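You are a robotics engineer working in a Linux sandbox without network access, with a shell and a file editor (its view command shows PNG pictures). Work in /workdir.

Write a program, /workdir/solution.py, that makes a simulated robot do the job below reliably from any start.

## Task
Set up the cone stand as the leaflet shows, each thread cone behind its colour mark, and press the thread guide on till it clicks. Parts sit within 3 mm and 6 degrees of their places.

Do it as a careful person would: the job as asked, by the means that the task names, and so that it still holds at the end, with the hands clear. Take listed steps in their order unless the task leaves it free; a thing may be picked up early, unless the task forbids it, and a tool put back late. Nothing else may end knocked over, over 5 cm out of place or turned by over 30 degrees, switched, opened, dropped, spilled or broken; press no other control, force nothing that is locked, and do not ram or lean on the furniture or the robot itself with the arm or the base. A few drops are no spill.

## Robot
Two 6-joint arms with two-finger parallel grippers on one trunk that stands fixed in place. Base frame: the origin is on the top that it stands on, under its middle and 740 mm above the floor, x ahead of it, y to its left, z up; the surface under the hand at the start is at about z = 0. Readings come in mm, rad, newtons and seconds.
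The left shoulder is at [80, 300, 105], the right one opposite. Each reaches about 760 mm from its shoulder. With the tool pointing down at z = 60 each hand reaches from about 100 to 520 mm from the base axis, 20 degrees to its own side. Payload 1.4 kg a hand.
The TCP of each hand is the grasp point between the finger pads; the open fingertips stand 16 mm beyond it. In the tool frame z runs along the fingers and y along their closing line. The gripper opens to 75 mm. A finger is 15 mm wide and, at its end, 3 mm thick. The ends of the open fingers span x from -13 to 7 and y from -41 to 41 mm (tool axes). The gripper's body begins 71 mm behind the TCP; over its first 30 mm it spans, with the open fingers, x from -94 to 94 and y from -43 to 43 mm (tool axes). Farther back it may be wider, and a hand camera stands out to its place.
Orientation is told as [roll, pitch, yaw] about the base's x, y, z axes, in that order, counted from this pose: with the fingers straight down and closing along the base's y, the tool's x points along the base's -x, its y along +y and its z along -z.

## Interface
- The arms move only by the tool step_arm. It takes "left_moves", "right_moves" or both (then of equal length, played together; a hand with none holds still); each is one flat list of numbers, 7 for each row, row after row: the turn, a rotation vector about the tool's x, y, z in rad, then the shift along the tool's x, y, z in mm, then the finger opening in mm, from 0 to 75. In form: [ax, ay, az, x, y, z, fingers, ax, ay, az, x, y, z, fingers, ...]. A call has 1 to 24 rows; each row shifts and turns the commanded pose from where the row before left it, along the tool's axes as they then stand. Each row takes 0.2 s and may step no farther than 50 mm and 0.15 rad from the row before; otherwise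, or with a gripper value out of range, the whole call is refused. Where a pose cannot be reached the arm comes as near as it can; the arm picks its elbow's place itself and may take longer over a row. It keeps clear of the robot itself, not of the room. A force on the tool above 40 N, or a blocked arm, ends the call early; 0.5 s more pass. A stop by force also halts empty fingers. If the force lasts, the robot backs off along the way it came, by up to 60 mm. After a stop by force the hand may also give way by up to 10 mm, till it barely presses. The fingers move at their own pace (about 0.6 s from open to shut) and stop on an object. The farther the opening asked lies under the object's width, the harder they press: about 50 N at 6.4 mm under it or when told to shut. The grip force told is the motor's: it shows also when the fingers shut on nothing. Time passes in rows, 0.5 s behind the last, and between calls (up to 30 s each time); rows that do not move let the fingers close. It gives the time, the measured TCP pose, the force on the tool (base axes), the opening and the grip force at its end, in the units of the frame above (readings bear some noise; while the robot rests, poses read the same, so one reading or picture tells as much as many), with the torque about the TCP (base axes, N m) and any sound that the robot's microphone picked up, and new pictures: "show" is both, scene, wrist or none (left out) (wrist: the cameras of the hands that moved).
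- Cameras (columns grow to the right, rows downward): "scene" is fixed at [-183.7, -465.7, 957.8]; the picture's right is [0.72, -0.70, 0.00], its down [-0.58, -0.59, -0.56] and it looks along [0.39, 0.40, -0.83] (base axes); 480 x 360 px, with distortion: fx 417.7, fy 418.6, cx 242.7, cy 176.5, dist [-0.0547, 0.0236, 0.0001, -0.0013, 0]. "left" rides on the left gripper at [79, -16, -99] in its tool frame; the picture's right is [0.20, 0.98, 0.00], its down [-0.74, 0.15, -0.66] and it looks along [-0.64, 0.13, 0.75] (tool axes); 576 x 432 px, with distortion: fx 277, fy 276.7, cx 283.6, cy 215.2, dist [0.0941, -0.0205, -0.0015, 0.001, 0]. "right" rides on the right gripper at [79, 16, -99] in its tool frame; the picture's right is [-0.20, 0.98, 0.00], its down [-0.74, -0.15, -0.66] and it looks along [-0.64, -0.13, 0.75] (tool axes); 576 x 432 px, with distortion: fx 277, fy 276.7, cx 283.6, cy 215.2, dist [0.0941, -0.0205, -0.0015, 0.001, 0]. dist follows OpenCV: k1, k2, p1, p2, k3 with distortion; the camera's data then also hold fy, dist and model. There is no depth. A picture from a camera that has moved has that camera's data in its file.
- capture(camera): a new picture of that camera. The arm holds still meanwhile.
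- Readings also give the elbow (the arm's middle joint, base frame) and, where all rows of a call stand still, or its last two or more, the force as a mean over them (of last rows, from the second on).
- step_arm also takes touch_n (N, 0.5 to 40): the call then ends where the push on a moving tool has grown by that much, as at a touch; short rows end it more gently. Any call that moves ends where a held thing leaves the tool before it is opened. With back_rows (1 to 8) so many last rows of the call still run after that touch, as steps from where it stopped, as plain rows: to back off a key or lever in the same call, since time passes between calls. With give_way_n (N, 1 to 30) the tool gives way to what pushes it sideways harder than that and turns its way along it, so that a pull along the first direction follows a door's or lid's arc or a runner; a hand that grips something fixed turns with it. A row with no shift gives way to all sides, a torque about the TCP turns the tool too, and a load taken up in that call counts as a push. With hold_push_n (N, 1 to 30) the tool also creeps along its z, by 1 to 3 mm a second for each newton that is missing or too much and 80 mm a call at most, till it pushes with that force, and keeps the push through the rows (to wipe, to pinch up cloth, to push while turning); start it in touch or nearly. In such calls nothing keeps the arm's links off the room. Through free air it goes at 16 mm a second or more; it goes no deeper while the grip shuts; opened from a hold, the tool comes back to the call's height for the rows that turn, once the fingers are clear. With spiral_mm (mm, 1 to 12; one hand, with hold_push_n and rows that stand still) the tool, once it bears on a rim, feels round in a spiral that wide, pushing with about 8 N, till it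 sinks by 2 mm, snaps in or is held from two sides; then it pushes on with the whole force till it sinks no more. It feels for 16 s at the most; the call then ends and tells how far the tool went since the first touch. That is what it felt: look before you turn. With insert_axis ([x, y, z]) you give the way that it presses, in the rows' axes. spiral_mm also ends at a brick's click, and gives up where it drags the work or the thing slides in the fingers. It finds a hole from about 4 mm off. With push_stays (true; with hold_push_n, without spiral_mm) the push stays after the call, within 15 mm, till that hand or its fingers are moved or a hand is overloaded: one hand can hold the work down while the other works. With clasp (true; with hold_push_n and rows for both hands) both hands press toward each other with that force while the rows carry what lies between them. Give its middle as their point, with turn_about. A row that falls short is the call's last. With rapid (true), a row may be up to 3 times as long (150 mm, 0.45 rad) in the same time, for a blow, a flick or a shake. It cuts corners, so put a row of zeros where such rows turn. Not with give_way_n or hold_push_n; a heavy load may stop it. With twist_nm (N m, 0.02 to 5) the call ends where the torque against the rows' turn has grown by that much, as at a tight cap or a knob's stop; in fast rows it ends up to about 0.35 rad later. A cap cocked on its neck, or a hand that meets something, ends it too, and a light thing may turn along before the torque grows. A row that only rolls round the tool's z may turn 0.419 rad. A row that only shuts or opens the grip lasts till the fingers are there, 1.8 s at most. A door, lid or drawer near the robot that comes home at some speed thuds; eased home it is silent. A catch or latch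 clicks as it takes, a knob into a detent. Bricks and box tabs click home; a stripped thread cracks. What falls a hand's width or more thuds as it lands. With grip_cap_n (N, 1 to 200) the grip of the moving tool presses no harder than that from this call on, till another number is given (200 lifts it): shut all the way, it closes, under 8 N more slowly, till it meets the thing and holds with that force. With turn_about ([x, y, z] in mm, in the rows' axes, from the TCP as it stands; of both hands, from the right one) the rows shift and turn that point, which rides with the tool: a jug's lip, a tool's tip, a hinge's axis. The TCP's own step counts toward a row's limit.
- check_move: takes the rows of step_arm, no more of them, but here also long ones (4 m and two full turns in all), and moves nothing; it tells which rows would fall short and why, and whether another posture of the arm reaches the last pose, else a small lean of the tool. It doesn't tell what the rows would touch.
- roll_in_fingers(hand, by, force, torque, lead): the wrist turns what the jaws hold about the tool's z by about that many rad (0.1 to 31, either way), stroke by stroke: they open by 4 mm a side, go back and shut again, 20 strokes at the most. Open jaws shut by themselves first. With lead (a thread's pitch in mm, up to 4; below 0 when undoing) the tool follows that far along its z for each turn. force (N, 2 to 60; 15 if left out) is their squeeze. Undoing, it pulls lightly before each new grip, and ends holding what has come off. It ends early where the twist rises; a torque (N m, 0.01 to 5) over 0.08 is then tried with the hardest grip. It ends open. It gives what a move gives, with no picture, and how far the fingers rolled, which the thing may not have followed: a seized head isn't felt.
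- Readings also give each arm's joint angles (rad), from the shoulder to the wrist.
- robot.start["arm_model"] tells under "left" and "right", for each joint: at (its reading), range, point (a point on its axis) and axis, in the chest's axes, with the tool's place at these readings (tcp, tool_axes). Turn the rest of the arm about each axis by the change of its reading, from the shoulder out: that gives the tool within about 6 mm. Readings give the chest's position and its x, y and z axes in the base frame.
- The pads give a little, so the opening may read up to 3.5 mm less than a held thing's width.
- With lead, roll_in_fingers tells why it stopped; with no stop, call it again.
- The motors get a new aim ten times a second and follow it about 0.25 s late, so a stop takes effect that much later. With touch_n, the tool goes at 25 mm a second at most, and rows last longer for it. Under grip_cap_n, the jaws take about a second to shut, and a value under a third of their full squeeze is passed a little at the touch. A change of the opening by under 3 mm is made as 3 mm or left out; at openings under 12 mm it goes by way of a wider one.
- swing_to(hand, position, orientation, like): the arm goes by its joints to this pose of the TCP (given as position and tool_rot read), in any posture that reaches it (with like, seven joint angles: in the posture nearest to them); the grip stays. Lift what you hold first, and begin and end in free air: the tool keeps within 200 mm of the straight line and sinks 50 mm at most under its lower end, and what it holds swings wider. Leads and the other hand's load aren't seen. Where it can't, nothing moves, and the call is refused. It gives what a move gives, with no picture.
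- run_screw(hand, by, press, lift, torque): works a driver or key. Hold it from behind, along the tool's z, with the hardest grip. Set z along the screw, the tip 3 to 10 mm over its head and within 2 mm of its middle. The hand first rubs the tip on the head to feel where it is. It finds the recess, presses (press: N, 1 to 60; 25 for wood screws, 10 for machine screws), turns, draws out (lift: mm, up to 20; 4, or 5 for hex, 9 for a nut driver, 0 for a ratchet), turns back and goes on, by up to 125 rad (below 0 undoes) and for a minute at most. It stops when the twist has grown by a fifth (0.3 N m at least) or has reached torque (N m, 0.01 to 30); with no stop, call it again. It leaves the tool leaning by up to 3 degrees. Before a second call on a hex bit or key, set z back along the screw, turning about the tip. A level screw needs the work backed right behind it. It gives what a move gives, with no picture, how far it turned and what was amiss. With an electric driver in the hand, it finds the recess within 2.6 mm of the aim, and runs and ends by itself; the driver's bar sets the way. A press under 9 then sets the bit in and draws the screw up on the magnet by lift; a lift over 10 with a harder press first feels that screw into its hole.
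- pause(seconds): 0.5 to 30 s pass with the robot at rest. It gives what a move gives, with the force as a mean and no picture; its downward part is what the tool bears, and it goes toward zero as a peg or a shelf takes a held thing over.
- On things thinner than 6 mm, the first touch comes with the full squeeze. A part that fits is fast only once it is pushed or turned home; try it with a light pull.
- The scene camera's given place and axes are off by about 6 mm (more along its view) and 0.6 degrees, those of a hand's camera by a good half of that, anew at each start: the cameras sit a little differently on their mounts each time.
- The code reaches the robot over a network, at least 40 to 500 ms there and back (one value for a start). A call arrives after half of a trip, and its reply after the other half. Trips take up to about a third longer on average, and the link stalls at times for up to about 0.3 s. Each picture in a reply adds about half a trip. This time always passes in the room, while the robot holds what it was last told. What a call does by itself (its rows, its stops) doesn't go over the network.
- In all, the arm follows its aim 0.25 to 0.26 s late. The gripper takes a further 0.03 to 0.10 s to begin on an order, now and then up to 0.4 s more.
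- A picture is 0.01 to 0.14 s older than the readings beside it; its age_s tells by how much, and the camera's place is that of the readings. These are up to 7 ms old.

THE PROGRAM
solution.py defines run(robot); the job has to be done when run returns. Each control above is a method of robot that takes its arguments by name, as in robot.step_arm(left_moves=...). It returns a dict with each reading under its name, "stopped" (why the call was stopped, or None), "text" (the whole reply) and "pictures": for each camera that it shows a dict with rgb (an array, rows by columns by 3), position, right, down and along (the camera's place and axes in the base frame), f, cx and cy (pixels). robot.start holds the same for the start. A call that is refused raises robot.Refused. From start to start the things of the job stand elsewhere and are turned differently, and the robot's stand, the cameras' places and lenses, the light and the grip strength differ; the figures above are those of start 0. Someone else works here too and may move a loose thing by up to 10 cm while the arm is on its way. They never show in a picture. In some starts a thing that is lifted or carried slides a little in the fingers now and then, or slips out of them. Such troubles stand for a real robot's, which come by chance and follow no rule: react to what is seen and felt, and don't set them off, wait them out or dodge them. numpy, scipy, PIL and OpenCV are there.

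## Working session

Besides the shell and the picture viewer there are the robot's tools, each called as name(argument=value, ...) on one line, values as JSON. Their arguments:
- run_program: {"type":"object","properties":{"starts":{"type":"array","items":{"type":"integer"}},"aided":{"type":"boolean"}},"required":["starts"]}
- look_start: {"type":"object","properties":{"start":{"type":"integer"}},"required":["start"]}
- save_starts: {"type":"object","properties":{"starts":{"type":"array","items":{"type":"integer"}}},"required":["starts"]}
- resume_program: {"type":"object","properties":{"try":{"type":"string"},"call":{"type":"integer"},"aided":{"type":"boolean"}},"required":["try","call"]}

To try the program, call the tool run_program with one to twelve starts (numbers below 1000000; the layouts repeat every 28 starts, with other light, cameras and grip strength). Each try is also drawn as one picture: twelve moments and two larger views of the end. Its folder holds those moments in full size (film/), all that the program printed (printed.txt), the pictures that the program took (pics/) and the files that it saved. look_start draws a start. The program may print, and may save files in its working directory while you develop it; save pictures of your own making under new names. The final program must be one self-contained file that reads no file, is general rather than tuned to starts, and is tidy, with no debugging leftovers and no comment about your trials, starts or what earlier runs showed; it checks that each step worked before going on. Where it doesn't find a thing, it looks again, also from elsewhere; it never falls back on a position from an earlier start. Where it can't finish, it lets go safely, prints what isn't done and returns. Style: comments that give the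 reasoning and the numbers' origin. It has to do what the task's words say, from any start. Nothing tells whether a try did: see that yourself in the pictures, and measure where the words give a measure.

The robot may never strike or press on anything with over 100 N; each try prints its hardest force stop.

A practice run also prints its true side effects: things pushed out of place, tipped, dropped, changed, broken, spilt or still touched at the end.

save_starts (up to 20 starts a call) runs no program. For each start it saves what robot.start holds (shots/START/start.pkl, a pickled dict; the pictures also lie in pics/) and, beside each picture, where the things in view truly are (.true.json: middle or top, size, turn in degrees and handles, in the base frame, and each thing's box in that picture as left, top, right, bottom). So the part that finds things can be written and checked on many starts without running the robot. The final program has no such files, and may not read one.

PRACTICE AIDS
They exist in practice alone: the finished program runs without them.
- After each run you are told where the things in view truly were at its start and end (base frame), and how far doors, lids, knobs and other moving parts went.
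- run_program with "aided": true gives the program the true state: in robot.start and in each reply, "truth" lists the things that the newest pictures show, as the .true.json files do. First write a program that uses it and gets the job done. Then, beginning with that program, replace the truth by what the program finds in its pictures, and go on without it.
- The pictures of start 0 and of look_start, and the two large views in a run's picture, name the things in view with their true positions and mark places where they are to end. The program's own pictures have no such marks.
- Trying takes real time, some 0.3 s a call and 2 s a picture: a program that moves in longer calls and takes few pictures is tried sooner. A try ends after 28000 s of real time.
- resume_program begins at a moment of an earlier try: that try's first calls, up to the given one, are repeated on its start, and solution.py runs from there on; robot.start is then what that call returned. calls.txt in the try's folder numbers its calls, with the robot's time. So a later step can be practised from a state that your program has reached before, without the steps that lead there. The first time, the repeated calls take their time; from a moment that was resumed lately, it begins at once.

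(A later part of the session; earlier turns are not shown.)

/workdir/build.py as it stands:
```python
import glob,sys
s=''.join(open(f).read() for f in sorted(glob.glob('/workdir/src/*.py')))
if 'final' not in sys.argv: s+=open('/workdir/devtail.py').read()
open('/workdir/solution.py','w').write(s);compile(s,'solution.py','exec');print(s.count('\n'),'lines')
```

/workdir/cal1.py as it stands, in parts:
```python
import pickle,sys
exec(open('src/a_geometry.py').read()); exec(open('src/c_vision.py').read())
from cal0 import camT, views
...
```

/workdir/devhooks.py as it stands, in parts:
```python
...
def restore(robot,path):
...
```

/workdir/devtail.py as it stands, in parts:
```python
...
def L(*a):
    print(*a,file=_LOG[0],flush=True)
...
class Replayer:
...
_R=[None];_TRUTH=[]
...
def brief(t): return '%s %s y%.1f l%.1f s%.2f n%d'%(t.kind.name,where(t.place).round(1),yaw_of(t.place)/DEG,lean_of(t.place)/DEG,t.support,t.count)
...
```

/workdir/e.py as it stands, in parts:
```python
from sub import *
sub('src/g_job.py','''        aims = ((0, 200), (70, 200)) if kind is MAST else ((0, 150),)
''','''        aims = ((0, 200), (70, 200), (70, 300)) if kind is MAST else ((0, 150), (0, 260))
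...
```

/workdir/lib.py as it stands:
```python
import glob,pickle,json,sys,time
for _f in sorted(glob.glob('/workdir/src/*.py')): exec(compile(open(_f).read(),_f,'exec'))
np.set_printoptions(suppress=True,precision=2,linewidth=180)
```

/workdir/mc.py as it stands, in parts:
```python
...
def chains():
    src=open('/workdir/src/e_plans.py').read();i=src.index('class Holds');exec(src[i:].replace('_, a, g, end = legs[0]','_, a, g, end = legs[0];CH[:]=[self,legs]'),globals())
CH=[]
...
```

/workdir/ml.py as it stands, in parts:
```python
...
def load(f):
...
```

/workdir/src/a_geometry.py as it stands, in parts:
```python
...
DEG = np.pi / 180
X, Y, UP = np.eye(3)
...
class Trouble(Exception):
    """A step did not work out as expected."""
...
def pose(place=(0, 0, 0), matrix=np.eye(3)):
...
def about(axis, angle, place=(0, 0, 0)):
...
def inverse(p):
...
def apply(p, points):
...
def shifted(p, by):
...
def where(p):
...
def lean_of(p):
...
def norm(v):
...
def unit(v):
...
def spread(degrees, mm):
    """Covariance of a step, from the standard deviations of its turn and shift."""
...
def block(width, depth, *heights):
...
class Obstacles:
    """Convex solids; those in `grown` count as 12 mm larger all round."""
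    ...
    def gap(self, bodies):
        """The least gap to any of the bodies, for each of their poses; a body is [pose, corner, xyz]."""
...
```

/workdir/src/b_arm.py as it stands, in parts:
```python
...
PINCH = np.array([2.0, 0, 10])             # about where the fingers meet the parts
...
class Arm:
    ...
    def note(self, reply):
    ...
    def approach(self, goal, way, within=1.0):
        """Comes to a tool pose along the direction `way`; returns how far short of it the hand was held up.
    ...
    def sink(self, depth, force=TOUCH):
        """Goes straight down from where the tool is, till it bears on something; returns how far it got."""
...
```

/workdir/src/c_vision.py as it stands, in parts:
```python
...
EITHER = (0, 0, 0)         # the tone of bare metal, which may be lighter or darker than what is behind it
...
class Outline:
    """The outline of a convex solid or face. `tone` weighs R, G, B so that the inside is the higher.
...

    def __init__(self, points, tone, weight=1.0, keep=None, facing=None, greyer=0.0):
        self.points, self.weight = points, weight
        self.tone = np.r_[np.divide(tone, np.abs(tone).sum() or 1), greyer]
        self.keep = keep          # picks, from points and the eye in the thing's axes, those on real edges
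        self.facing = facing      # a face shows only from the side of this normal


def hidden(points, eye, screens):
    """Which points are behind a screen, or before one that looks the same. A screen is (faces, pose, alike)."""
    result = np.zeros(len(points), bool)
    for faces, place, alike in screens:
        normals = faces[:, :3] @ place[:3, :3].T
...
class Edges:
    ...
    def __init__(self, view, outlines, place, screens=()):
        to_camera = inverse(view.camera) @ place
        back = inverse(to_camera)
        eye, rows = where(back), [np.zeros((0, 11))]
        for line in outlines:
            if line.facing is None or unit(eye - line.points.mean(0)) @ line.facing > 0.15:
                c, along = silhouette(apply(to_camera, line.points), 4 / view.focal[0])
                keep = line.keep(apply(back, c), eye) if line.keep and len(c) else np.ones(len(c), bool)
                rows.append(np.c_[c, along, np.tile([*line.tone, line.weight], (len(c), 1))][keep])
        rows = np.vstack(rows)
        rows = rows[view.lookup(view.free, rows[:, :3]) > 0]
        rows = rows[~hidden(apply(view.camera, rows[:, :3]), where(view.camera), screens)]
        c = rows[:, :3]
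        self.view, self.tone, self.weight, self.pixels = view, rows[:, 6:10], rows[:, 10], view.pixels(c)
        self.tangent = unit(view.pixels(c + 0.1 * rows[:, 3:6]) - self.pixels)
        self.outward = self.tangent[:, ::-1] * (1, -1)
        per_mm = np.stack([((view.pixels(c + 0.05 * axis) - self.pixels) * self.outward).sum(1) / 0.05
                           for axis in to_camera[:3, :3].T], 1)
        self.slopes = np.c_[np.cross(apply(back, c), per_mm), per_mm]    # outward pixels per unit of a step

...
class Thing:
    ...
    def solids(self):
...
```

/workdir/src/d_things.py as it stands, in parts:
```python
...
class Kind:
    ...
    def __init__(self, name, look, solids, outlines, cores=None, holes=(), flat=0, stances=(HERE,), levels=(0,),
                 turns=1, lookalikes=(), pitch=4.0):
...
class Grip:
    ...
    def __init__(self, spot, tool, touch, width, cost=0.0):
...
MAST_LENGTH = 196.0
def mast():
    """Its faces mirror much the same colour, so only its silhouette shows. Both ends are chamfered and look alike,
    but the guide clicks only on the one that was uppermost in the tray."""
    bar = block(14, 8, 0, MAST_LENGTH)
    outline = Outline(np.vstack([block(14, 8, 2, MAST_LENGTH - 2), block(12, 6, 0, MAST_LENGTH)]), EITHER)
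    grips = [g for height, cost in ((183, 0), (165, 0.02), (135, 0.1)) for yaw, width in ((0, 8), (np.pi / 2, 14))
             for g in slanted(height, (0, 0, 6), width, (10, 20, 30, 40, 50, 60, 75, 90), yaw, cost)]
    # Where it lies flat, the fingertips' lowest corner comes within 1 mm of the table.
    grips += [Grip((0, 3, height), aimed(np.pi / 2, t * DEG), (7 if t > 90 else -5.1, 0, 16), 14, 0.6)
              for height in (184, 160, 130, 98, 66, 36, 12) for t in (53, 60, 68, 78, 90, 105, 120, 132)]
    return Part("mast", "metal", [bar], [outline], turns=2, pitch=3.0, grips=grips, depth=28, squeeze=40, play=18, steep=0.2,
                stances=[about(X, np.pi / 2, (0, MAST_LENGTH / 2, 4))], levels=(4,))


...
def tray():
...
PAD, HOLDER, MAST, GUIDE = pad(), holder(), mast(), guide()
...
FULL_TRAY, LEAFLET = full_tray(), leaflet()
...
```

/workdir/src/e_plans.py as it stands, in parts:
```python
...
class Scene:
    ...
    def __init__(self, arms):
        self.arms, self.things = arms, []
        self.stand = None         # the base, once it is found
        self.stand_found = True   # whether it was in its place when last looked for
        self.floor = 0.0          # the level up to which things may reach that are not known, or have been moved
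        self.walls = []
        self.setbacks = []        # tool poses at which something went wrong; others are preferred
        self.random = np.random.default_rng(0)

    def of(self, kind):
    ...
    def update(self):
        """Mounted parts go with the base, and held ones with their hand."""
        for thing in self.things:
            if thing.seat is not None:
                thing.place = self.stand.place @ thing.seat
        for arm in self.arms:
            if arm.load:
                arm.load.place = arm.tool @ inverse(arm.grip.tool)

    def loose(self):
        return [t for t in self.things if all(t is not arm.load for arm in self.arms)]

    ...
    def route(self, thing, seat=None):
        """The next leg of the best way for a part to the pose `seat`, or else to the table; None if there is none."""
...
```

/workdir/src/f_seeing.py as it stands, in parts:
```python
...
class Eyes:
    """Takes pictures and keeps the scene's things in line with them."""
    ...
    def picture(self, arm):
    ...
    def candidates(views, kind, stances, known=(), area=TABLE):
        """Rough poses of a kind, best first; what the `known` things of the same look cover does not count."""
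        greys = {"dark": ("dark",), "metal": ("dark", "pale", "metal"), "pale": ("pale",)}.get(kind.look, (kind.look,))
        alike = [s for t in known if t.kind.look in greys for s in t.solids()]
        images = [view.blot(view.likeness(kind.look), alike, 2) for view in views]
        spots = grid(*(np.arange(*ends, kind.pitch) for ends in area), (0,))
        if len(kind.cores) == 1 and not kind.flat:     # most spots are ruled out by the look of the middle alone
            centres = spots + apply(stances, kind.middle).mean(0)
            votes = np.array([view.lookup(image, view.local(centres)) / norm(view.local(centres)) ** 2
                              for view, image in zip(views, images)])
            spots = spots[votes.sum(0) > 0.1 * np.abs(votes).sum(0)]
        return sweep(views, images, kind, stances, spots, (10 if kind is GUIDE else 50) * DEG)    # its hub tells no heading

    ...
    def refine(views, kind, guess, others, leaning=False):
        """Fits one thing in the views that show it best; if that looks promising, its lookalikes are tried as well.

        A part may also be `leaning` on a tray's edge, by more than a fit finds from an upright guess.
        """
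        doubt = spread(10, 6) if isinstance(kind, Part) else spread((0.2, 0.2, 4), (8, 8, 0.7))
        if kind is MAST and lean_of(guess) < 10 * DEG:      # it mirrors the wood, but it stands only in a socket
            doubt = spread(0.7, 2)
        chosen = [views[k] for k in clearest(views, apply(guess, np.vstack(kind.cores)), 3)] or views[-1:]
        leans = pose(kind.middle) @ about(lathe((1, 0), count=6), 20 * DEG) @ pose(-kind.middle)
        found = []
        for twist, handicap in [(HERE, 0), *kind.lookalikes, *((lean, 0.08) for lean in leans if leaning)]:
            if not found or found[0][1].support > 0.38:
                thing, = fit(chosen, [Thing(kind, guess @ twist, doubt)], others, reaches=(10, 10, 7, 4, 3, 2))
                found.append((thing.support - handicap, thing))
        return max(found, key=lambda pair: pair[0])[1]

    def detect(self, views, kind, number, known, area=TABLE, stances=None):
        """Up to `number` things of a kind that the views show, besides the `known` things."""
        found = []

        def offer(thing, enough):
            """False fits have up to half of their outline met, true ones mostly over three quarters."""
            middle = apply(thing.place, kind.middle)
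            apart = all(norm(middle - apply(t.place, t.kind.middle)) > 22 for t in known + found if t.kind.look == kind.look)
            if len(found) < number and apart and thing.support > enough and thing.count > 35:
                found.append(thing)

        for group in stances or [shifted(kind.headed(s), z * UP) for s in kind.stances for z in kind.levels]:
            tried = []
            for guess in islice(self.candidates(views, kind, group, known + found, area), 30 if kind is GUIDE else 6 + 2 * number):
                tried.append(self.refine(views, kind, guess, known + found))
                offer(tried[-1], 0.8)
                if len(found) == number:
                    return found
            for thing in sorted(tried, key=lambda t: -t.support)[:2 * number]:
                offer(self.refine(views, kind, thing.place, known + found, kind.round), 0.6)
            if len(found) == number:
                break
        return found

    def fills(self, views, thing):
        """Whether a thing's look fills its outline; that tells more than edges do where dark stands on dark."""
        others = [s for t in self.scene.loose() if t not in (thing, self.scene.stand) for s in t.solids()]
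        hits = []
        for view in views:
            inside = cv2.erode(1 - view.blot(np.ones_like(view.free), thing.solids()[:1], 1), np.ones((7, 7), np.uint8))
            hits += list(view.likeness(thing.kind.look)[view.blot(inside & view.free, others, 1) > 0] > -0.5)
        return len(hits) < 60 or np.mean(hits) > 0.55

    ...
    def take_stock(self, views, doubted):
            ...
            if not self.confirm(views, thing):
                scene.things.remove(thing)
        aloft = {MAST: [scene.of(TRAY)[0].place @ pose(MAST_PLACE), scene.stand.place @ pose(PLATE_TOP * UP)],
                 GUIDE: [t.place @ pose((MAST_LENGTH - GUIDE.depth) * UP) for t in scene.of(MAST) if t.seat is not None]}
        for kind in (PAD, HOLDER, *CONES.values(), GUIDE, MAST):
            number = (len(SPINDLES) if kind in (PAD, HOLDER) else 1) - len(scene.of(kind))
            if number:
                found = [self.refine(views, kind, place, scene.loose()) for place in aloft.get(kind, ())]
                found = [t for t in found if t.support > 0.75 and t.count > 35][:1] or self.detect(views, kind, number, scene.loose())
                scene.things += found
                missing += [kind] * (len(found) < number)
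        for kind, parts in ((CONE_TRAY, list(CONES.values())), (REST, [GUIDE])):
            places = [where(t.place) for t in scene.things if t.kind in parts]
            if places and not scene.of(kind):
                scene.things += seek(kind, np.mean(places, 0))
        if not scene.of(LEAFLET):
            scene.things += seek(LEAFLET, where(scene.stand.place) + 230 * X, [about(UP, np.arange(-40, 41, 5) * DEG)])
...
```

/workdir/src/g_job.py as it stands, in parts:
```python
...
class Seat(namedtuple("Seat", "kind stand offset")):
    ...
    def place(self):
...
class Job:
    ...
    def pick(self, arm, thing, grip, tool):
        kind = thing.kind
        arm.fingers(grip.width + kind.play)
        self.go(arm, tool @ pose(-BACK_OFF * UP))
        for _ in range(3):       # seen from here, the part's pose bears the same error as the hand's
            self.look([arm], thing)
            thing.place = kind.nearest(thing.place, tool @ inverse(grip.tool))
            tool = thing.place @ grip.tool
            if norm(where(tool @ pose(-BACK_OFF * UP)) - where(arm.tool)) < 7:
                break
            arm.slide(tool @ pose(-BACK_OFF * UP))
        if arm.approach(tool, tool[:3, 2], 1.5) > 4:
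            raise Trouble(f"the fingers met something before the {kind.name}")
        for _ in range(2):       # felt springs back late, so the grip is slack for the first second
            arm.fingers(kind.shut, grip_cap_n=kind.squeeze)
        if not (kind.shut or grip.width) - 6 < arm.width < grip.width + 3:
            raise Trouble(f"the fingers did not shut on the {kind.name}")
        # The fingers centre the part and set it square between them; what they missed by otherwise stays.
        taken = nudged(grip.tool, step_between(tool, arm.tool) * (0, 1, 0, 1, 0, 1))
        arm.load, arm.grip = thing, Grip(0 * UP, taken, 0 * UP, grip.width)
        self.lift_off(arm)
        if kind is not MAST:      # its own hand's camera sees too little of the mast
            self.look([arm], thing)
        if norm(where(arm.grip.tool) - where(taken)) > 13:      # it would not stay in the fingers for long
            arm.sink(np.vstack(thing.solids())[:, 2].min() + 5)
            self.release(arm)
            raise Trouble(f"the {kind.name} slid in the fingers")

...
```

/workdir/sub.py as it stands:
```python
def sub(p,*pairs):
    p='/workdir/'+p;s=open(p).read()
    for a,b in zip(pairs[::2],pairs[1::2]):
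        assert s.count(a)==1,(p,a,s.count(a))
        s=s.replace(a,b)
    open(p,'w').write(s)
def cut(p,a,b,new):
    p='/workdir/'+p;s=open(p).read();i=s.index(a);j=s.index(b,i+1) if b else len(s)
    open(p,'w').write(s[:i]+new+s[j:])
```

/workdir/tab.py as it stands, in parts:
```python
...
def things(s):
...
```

```bash
cd /workdir && python3 - <<'E'
exec(open('sub.py').read())
sub('src/c_vision.py','''    def __init__(self, points, tone, weight=1.0, keep=None, facing=None, greyer=0.0):''','''    def __init__(self, points, tone, weight=1.0, keep=None, facing=None, greyer=0.0, mirror=False):''',
'''        self.facing = facing      # a face shows only from the side of this normal
''','''        self.facing = facing      # a face shows only from the side of this normal
        self.mirror = mirror      # and a mirroring one stands out only when it is turned up, to the light

    def shows(self, place, eye):
        return self.facing is None or (unit(eye - self.points.mean(0)) @ self.facing > 0.15
                                       and (not self.mirror or place[2, :3] @ self.facing > 0.7))
''','''            if line.facing is None or unit(eye - line.points.mean(0)) @ line.facing > 0.15:''','''            if line.shows(place, eye):''')
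sub('src/d_things.py','''    """Its faces mirror much the same colour, so only its silhouette shows. Both ends are chamfered and look alike,
    but the guide clicks only on the one that was uppermost in the tray."""''','''    """Both ends are chamfered and look alike, but the guide clicks only on the one that was uppermost in the tray."""''',
'''    outline = Outline(np.vstack([block(14, 8, 2, MAST_LENGTH - 2), block(12, 6, 0, MAST_LENGTH)]), EITHER)
''','''    outlines = [Outline(np.vstack([block(14, 8, 2, MAST_LENGTH - 2), block(12, 6, 0, MAST_LENGTH)]), EITHER)]
    outlines += [Outline(block(14, 0, 2, MAST_LENGTH - 2) + 4 * side, EITHER, 2, facing=side, mirror=True) for side in (Y, -Y)]
''','[bar], [outline], turns=2','[bar], outlines, turns=2')
sub('src/f_seeing.py','''        if kind is MAST and lean_of(guess) < 10 * DEG:      # it mirrors the wood, but it stands only in a socket
            doubt = spread(0.7, 2)
''','''        if kind is MAST:      # it mirrors the wood, but it either stands in a socket or lies on a wide face
            doubt = spread(0.7, 2) if lean_of(guess) < 10 * DEG else spread((10, 10, 0.7), 6)
''','30 if kind is GUIDE else 6 + 2 * number','6 + 2 * number + 22 * (kind in (GUIDE, MAST))')
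E
cat > vs.py <<'E'
# views of a run between two calls, with the scene of a snapshot
exec(open('/workdir/ml.py').read())
def views_of(run,snap,n0,n1):
    run=glob.glob('/workdir/runs/%s*'%run)[0];R=_R[0]=Replayer(run);job=restore(R,run+'/snap/%d.pkl'%snap);views=[]
    class Stub:
        def capture(s,camera): return s.r
    job.eyes.robot=st=Stub();job.eyes.measure_mount=lambda *a:None
    for i,(n,m,k,d) in enumerate(R.calls):
        if n>n1: break
        if m=='step_arm':
            for a in job.arms:
                if a.side+'_position' in d: a.note(d)
        if m=='capture' and n>=n0: st.r=R.load(i);R.n=n;views.append(job.eyes.picture(job.arms[k['camera']=='right']))
    return job,views
E
cat > /tmp/m.py <<'E'
exec(open('/workdir/vs.py').read())
for run,snap,n0,true in [('026_start144',250,233,(426,-267)),('026_start150',332,310,(562,105)),('026_start146',522,501,(253,58)),('026_start142',415,397,(432,-9)),('026_start143',368,306,(374,-66)),('026_start147',427,381,(279,-99))][int(sys.argv[1])::2]:
    job,views=views_of(run,snap,n0,snap);sc=job.scene
    for t in sc.of(MAST): sc.things.remove(t)
    t0=time.time();f=job.eyes.detect(views,MAST,1,sc.loose())
    L(run,len(views),true,[(apply(t.place,98*UP).round(),'roll %.0f'%(np.arcsin(t.place[2,0])/DEG),brief(t)) for t in f],'%.0fs'%(time.time()-t0))
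E
export OMP_NUM_THREADS=1; python3 /tmp/m.py 0 > /tmp/a.txt & python3 /tmp/m.py 1; wait; cat /tmp/a.txt
```

```text
026_start150 6 (562, 105) [(array([555.,  95.,   6.]), 'roll 0', 'mast [457.   85.9   5.2] y95.6 l89.8 s0.89 n301')] 25s
026_start142 5 (432, -9) [(array([421., -16.,   7.]), 'roll 0', 'mast [353.9 -87.5   7.2] y136.7 l89.9 s0.83 n200')] 17s
026_start147 11 (279, -99) [(array([348., 390.,   1.]), 'roll 1', 'mast [445.7 387.5   1.9] y-91.4 l90.3 s0.60 n122')] 44s
026_start144 6 (426, -267) [(array([ 423., -265.,    6.]), 'roll -0', 'mast [ 355.3 -194.4    4.9] y43.6 l89.5 s0.94 n336')] 18s
026_start146 6 (253, 58) [(array([254.,  59.,   4.]), 'roll -0', 'mast [346.6  92.4   3.4] y-70.0 l89.8 s0.91 n428')] 26s
026_start143 19 (374, -66) [(array([344., 482.,   3.]), 'roll -1', 'mast [246.4 483.9   1.4] y89.0 l89.4 s0.70 n101')] 31s
```

```bash
cd /workdir && cat > /tmp/m.py <<'E'
exec(open('/workdir/vs.py').read())
MAST.levels=(4,22)
run,snap,n0,true=[('026_start143',368,306,(374,-66)),('026_start147',427,381,(279,-99))][int(sys.argv[1])]
job,views=views_of(run,snap,n0,snap);sc=job.scene;views=views[:6]
for t in sc.of(MAST): sc.things.remove(t)
rf=Eyes.refine
def r2(*a):
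    t=rf(*a)
    if t.support>.5: L('  ',apply(a[2],98*UP).round(),apply(t.place,98*UP).round(),brief(t))
    return t
Eyes.refine=staticmethod(r2)
t0=time.time();f=job.eyes.detect(views,MAST,1,sc.loose())
L(run,len(views),true,[(apply(t.place,98*UP).round(),'roll %.0f'%(np.arcsin(t.place[2,0])/DEG),brief(t)) for t in f],'%.0fs'%(time.time()-t0))
cv2.imwrite('/tmp/v%s.png'%sys.argv[1],np.hstack([v.rgb[::-1,::-1,::-1] for v in views[:4]]))
E
export OMP_NUM_THREADS=1; python3 /tmp/m.py 0 > /tmp/a.txt & python3 /tmp/m.py 1; wait; cat /tmp/a.txt; python3 -c "
import cv2,numpy as np
cv2.imwrite('v/a.png',np.vstack([cv2.imread('/tmp/v%d.png'%k) for k in (0,1)]))"
```

```text
   [ 267. -723.    8.] [ 270. -722.   -1.] mast [ 258.  -625.3    7.2] y7.2 l94.8 s0.60 n3
   [ 267. -717.    8.] [ 266. -714.   -6.] mast [ 275.3 -811.8   -6.2] y-174.5 l89.9 s0.63 n7
   [606. 363.   8.] [608. 350.   8.] mast [705.7 361.6   3.3] y-83.5 l87.2 s0.83 n42
026_start147 6 (279, -99) [(array([608., 350.,   8.]), 'roll 0', 'mast [705.7 361.6   3.3] y-83.5 l87.2 s0.83 n42')] 25s
   [378. -63.   8.] [362. -67.  28.] mast [ 357.9 -163.2    7.8] y177.1 l78.2 s0.71 n238
   [375. -75.   8.] [371. -66.  14.] mast [ 358.1 -163.2    7.4] y172.5 l86.1 s0.61 n231
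   [375. -72.   8.] [372. -66.  12.] mast [385.2  30.7  18. ] y-7.9 l93.3 s0.61 n231
   [378. -57.   8.] [369. -58.  19.] mast [381.1  39.3  27.2] y-7.0 l94.8 s0.63 n209
   [303. 477.   8.] [326. 420.  27.] mast [407.6 470.3   9.1] y-58.8 l79.4 s0.60 n48
   [288. 477.   8.] [307. 423.  25.] mast [388.3 475.    7.2] y-58.2 l79.3 s0.57 n46
   [318. 477.   8.] [334. 428.  22.] mast [418.4 474.8   5.4] y-61.7 l80.3 s0.56 n44
   [264. 477.   8.] [271. 436.  24.] mast [360.3 473.9  10. ] y-67.0 l81.9 s0.59 n48
   [318. 477.   8.] [319. 486.   2.] mast [221.2 476.7   4.5] y95.2 l91.7 s0.68 n84
   [378. -51.   8.] [363. -65.  28.] mast [ 357.8 -160.6    8.7] y176.8 l78.8 s0.72 n247
   [276. 477.   8.] [301. 418.  27.] mast [380.7 471.7   7.9] y-56.6 l78.9 s0.57 n46
   [330. 477.   8.] [329. 479.   3.] mast [230.9 476.8   3.8] y91.6 l90.4 s0.70 n85
   [333. 477.   8.] [355. 418.  29.] mast [433.5 472.9   9.5] y-55.7 l78.5 s0.61 n52
   [381. -45.   8.] [372. -44.  19.] mast [390.9  52.6  16.6] y-11.0 l88.7 s0.54 n186
   [252. 477.   8.] [238. 418.  34.] mast [160.  476.2  22.4] y53.5 l83.3 s0.52 n54
   [381. -39.   8.] [370. -43.  22.] mast [ 355.1 -139.4   18.7] y171.2 l88.0 s0.61 n204
   [363. 477.   8.] [362. 476.   5.] mast [264.3 477.2   4.1] y89.4 l89.4 s0.71 n93
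   [372. -90.   8.] [ 366. -100.   12.] mast [380.5  -3.3  16.4] y-8.4 l92.5 s0.54 n193
   [366. 477.   8.] [381. 426.  23.] mast [464.9 473.4   6.5] y-61.2 l80.4 s0.54 n39
   [372. -93.   8.] [365. -98.  17.] mast [ 351.7 -195.2   10.8] y172.0 l86.5 s0.57 n202
   [363. -65.  28.] [362. -68.  29.] mast [ 359.1 -163.1    6.1] y177.9 l76.6 s0.76 n279
   [362. -67.  28.] [362. -68.  29.] mast [ 359.  -163.1    6.2] y177.9 l76.6 s0.81 n264
026_start143 6 (374, -66) [(array([362., -68.,  29.]), 'roll -3', 'mast [ 359.1 -163.1    6.1] y177.9 l76.6 s0.76 n279')] 26s[ WARN:0@26.093] global loadsave.cpp:1063 imwrite_ Unsupported depth image for selected encoder is fallbacked to CV_8U.
[ WARN:0@26.343] global loadsave.cpp:1063 imwrite_ Unsupported depth image for selected encoder is fallbacked to CV_8U.
```

View /workdir/v/a.png

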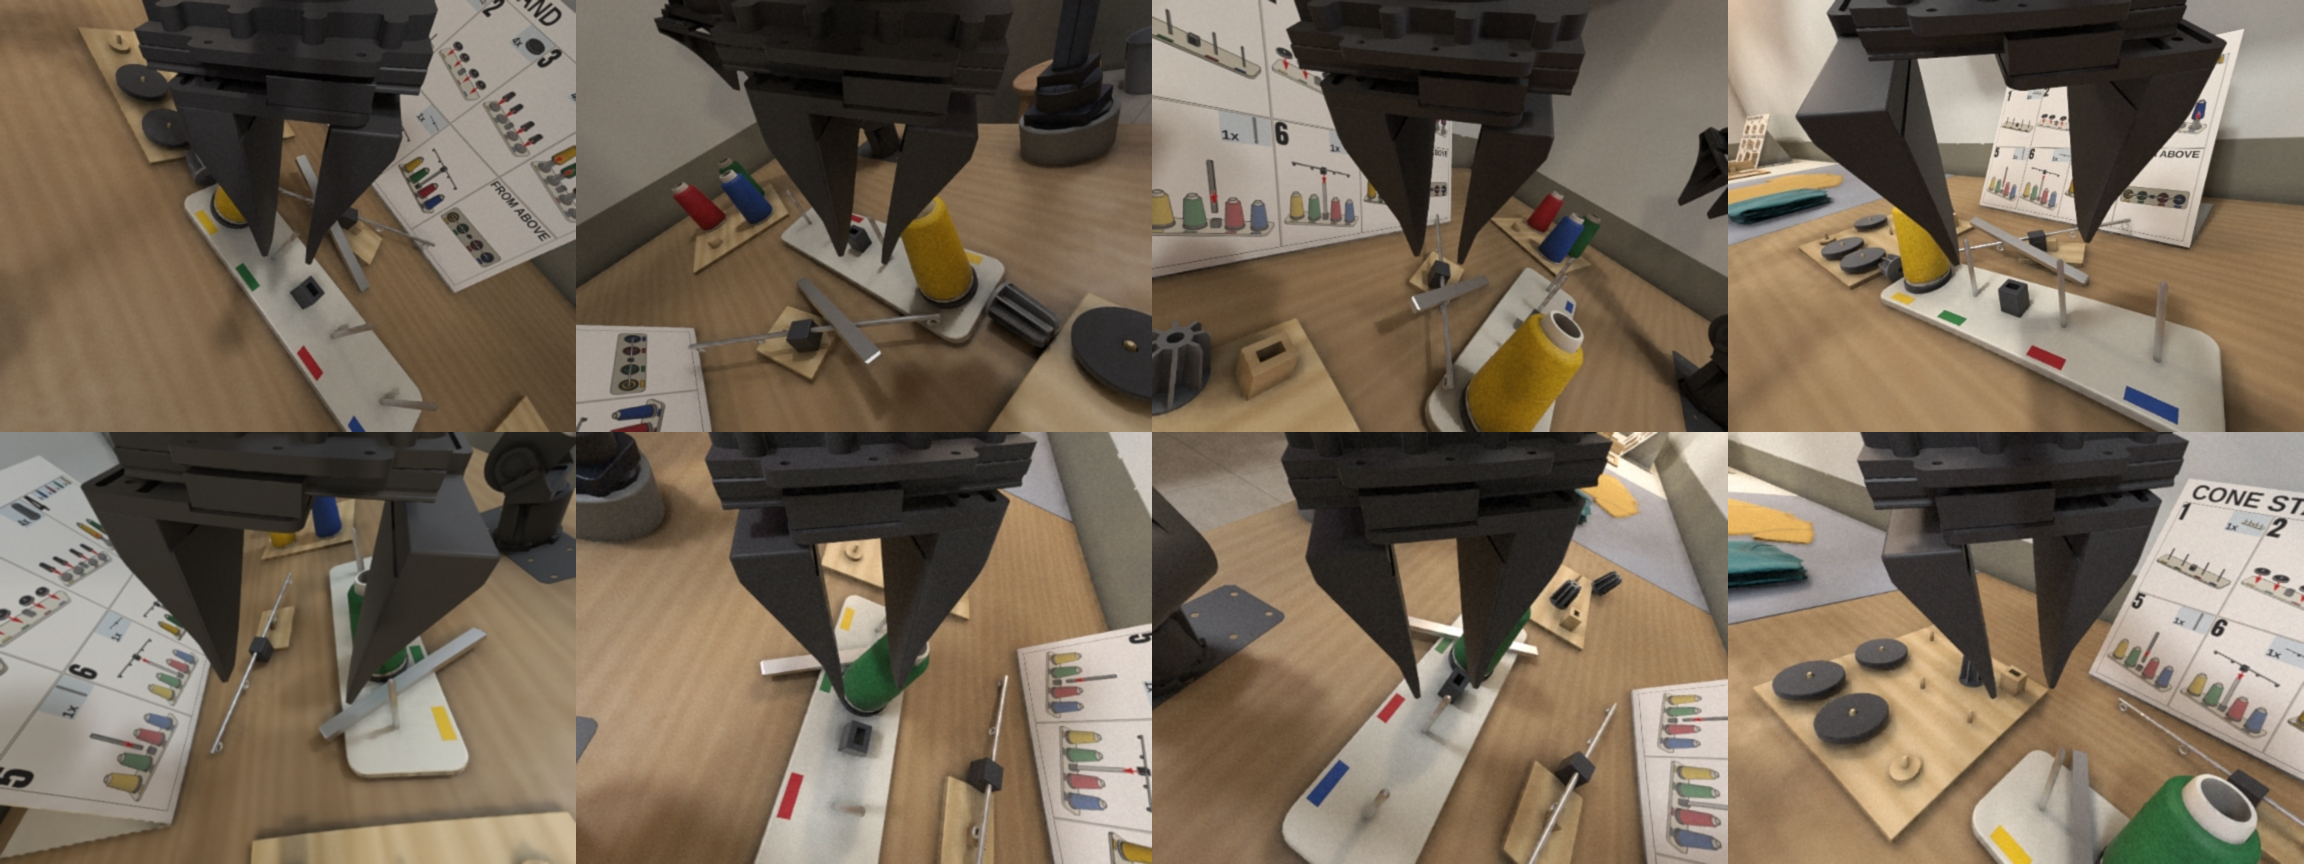

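```bash
cd /workdir && python3 - <<'E'
exec(open('sub.py').read())
sub('src/e_plans.py','''        self.walls = []
''','''        self.mast_foot = None     # where the mast's lower end was last known to be
        self.walls = []
''','''                arm.load.place = arm.tool @ inverse(arm.grip.tool)
''','''                arm.load.place = arm.tool @ inverse(arm.grip.tool)
        for thing in self.of(MAST):
            self.mast_foot = where(thing.place)
''')
sub('src/f_seeing.py','''spots[votes.sum(0) > 0.1 * np.abs(votes).sum(0)]''','''spots[votes.sum(0) > 0.1 * np.abs(votes).sum(0) - 1e-9 * (kind is MAST)]''',
'''thing.support > enough and thing.count > 35:''','''thing.support > enough and thing.count > (100 if kind is MAST else 35):''',
'''    def fills(self, views, thing):''','''    def find_fallen(self, views, kind, number):
        """Loose parts, wherever they lie. The mast lands on its foot and topples from there, which tells its ends apart."""
        if kind is not MAST:
            return self.detect(views, kind, number, self.scene.loose())
        foot = self.scene.mast_foot
        found = self.detect(views, MAST, 1, self.scene.loose(), foot[:2, None] + (-240, 240))
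        for thing in found:
            ways = thing.place, thing.place @ about(X, np.pi, MAST_LENGTH * UP)
            thing.place = min(ways, key=lambda place: norm((where(place) - foot)[:2]))
        return found

    def fills(self, views, thing):''',
'''[:1] or self.detect(views, kind, number, scene.loose())''','''[:1] or self.find_fallen(views, kind, number)''')
sub('src/d_things.py','stances=[about(X, np.pi / 2, (0, MAST_LENGTH / 2, 4))], levels=(4,))','stances=[about(X, np.pi / 2, (0, MAST_LENGTH / 2, 4))], levels=(4, 18))')
sub('src/g_job.py','''        if arm.approach(tool, tool[:3, 2], 1.5) > 4:
            raise Trouble(f"the fingers met something before the {kind.name}")
''','''        short = arm.approach(tool, tool[:3, 2], 1.5)
        if kind is MAST and apply(tool, PINCH)[2] < 22:      # lying, it is only 8 mm high: the fingertips feel for the table
            arm.sink(8)
            tool = shifted(tool, (where(arm.tool) - where(tool))[2] * UP)
        elif short > (4 if kind in (PAD, GUIDE) else 7):     # these two are held by the very fingertips
            raise Trouble(f"the fingers met something before the {kind.name}")
''')
E
cat > /tmp/m.py <<'E'
exec(open('/workdir/vs.py').read())
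for run,snap,n0,true,foot in [('026_start144',250,233,(426,-267),(386,-282)),('026_start150',332,310,(562,105),(437,83)),('026_start146',522,501,(253,58),(360,72)),('026_start142',415,397,(432,-9),(335,-76)),('026_start143',368,306,(374,-66),(330,-50)),('026_start147',427,381,(279,-99),(350,-73))][int(sys.argv[1])::2]:
    job,views=views_of(run,snap,n0,snap);sc=job.scene;views=views[:6]
    for t in sc.of(MAST): sc.things.remove(t)
    sc.mast_foot=np.r_[foot,100.]
    t0=time.time();f=job.eyes.find_fallen(views,MAST,1);t1=time.time()-t0;sc.things+=f;leg=f and sc.route(f[0],sc.stand.place@pose(12*UP))
    L(run,len(views),true,[(apply(t.place,98*UP).round(),'roll %.0f'%(np.arcsin(t.place[2,0])/DEG),brief(t)) for t in f],'%.0fs'%t1,leg and (round(leg.cost,1),leg.last))
E
export OMP_NUM_THREADS=1; python3 /tmp/m.py 0 > /tmp/a.txt & python3 /tmp/m.py 1; wait; cat /tmp/a.txt
```

```text
026_start150 6 (562, 105) [(array([555.,  95.,   5.]), 'roll -0', 'mast [457.1  85.6   5. ] y-84.5 l89.9 s0.88 n295')] 23s (np.float64(9.4), np.False_)
026_start142 5 (432, -9) [(array([421., -16.,   7.]), 'roll 0', 'mast [353.9 -87.5   7.2] y136.7 l89.9 s0.83 n201')] 37s (np.float64(9.6), np.False_)
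026_start147 6 (279, -99) [(array([ 512., -152.,    7.]), 'roll -0', 'mast [514.6 -54.3   7.6] y-1.4 l90.1 s0.87 n283')] 29s None
026_start144 6 (426, -267) [(array([ 423., -265.,    6.]), 'roll -0', 'mast [ 355.4 -194.4    4.9] y43.6 l89.5 s0.94 n335')] 29s (np.float64(9.5), np.False_)
026_start146 6 (253, 58) [(array([254.,  59.,   4.]), 'roll -0', 'mast [346.6  92.4   3.4] y-70.0 l89.8 s0.91 n428')] 37s (np.float64(11.1), np.False_)
026_start143 6 (374, -66) [(array([521.,  49.,  -0.]), 'roll 0', 'mast [519.9 -49.   -3.8] y-0.6 l87.9 s0.89 n125')] 30s None
```

```bash
cd /workdir && python3 - <<'E'
exec(open('sub.py').read())
sub('src/f_seeing.py','''        if len(kind.cores) == 1 and not kind.flat:     # most spots are ruled out by the look of the middle alone
''','''        for thing in (t for t in known if t.kind is LEAFLET):      # its edge and its drawings would pass for parts
            spots = spots[Obstacles(thing.solids()).gap([spots[:, None] + 15 * UP]) > 20]
        if len(kind.cores) == 1 and not kind.flat:     # the middle's look rules out most spots; the mast may lie across the base
''')
E
export OMP_NUM_THREADS=1; python3 /tmp/m.py 0 > /tmp/a.txt & python3 /tmp/m.py 1; wait; cat /tmp/a.txt
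```

```text
026_start150 6 (562, 105) [(array([555.,  95.,   5.]), 'roll -0', 'mast [457.1  85.6   5. ] y-84.5 l89.9 s0.88 n295')] 20s (np.float64(9.4), np.False_)
026_start142 5 (432, -9) [(array([421., -16.,   7.]), 'roll 0', 'mast [353.9 -87.5   7.2] y136.7 l89.9 s0.83 n201')] 28s (np.float64(9.6), np.False_)
026_start147 6 (279, -99) [(array([ 274., -102.,   17.]), 'roll 0', 'mast [364.1 -63.8  17. ] y112.9 l89.8 s0.89 n447')] 51s (np.float64(10.2), np.False_)
026_start144 6 (426, -267) [(array([ 423., -265.,    6.]), 'roll -0', 'mast [ 355.4 -194.4    4.9] y43.6 l89.5 s0.94 n335')] 13s (np.float64(9.5), np.False_)
026_start146 6 (253, 58) [(array([254.,  59.,   4.]), 'roll -0', 'mast [346.6  92.4   3.4] y-70.0 l89.8 s0.91 n428')] 18s (np.float64(11.1), np.False_)
026_start143 6 (374, -66) [(array([362., -68.,  29.]), 'roll -3', 'mast [364.2  27.6  51.4] y177.9 l103.4 s0.77 n282')] 25s (np.float64(4.7), np.True_)
```

```bash
cd /workdir && echo '{"draw":1,"most":10,"secs":4500}' > devcfg.json && python3 build.py && OMP_NUM_THREADS=1 timeout 500 python3 fake.py 025_start126 2>&1 | tail -8
```

```text
2096 lines
== #173 323s cone holder [454. 182.   3.] -> [-132.    0.   20.] left cost 0.0 tilt 12  0.1s
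== #198 367s yellow thread cone [ 370. -480.    9.] -> [-132.    0.   20.] right cost 0.0 tilt 18  0.1s
== #222 415s green thread cone [ 252. -545.    9.] -> [-54.   0.  20.] right cost 0.0 tilt 18  0.1s
== #246 464s red thread cone [ 345. -572.    9.] -> [54.  0. 20.] right cost 0.0 tilt 18  0.1s
== #271 511s blue thread cone [ 278. -453.    9.] -> [132.   0.  20.] right cost 0.0 tilt 18  0.1s
== #296 555s mast [413. 106.   8.] -> [ 0.  0. 12.] left cost 0.9 tilt 40  0.1s
== #320 593s thread guide [ 423. -108.   10.] -> [  0.   0. 190.] right cost 0.5 tilt 25  0.1s
Done.
```

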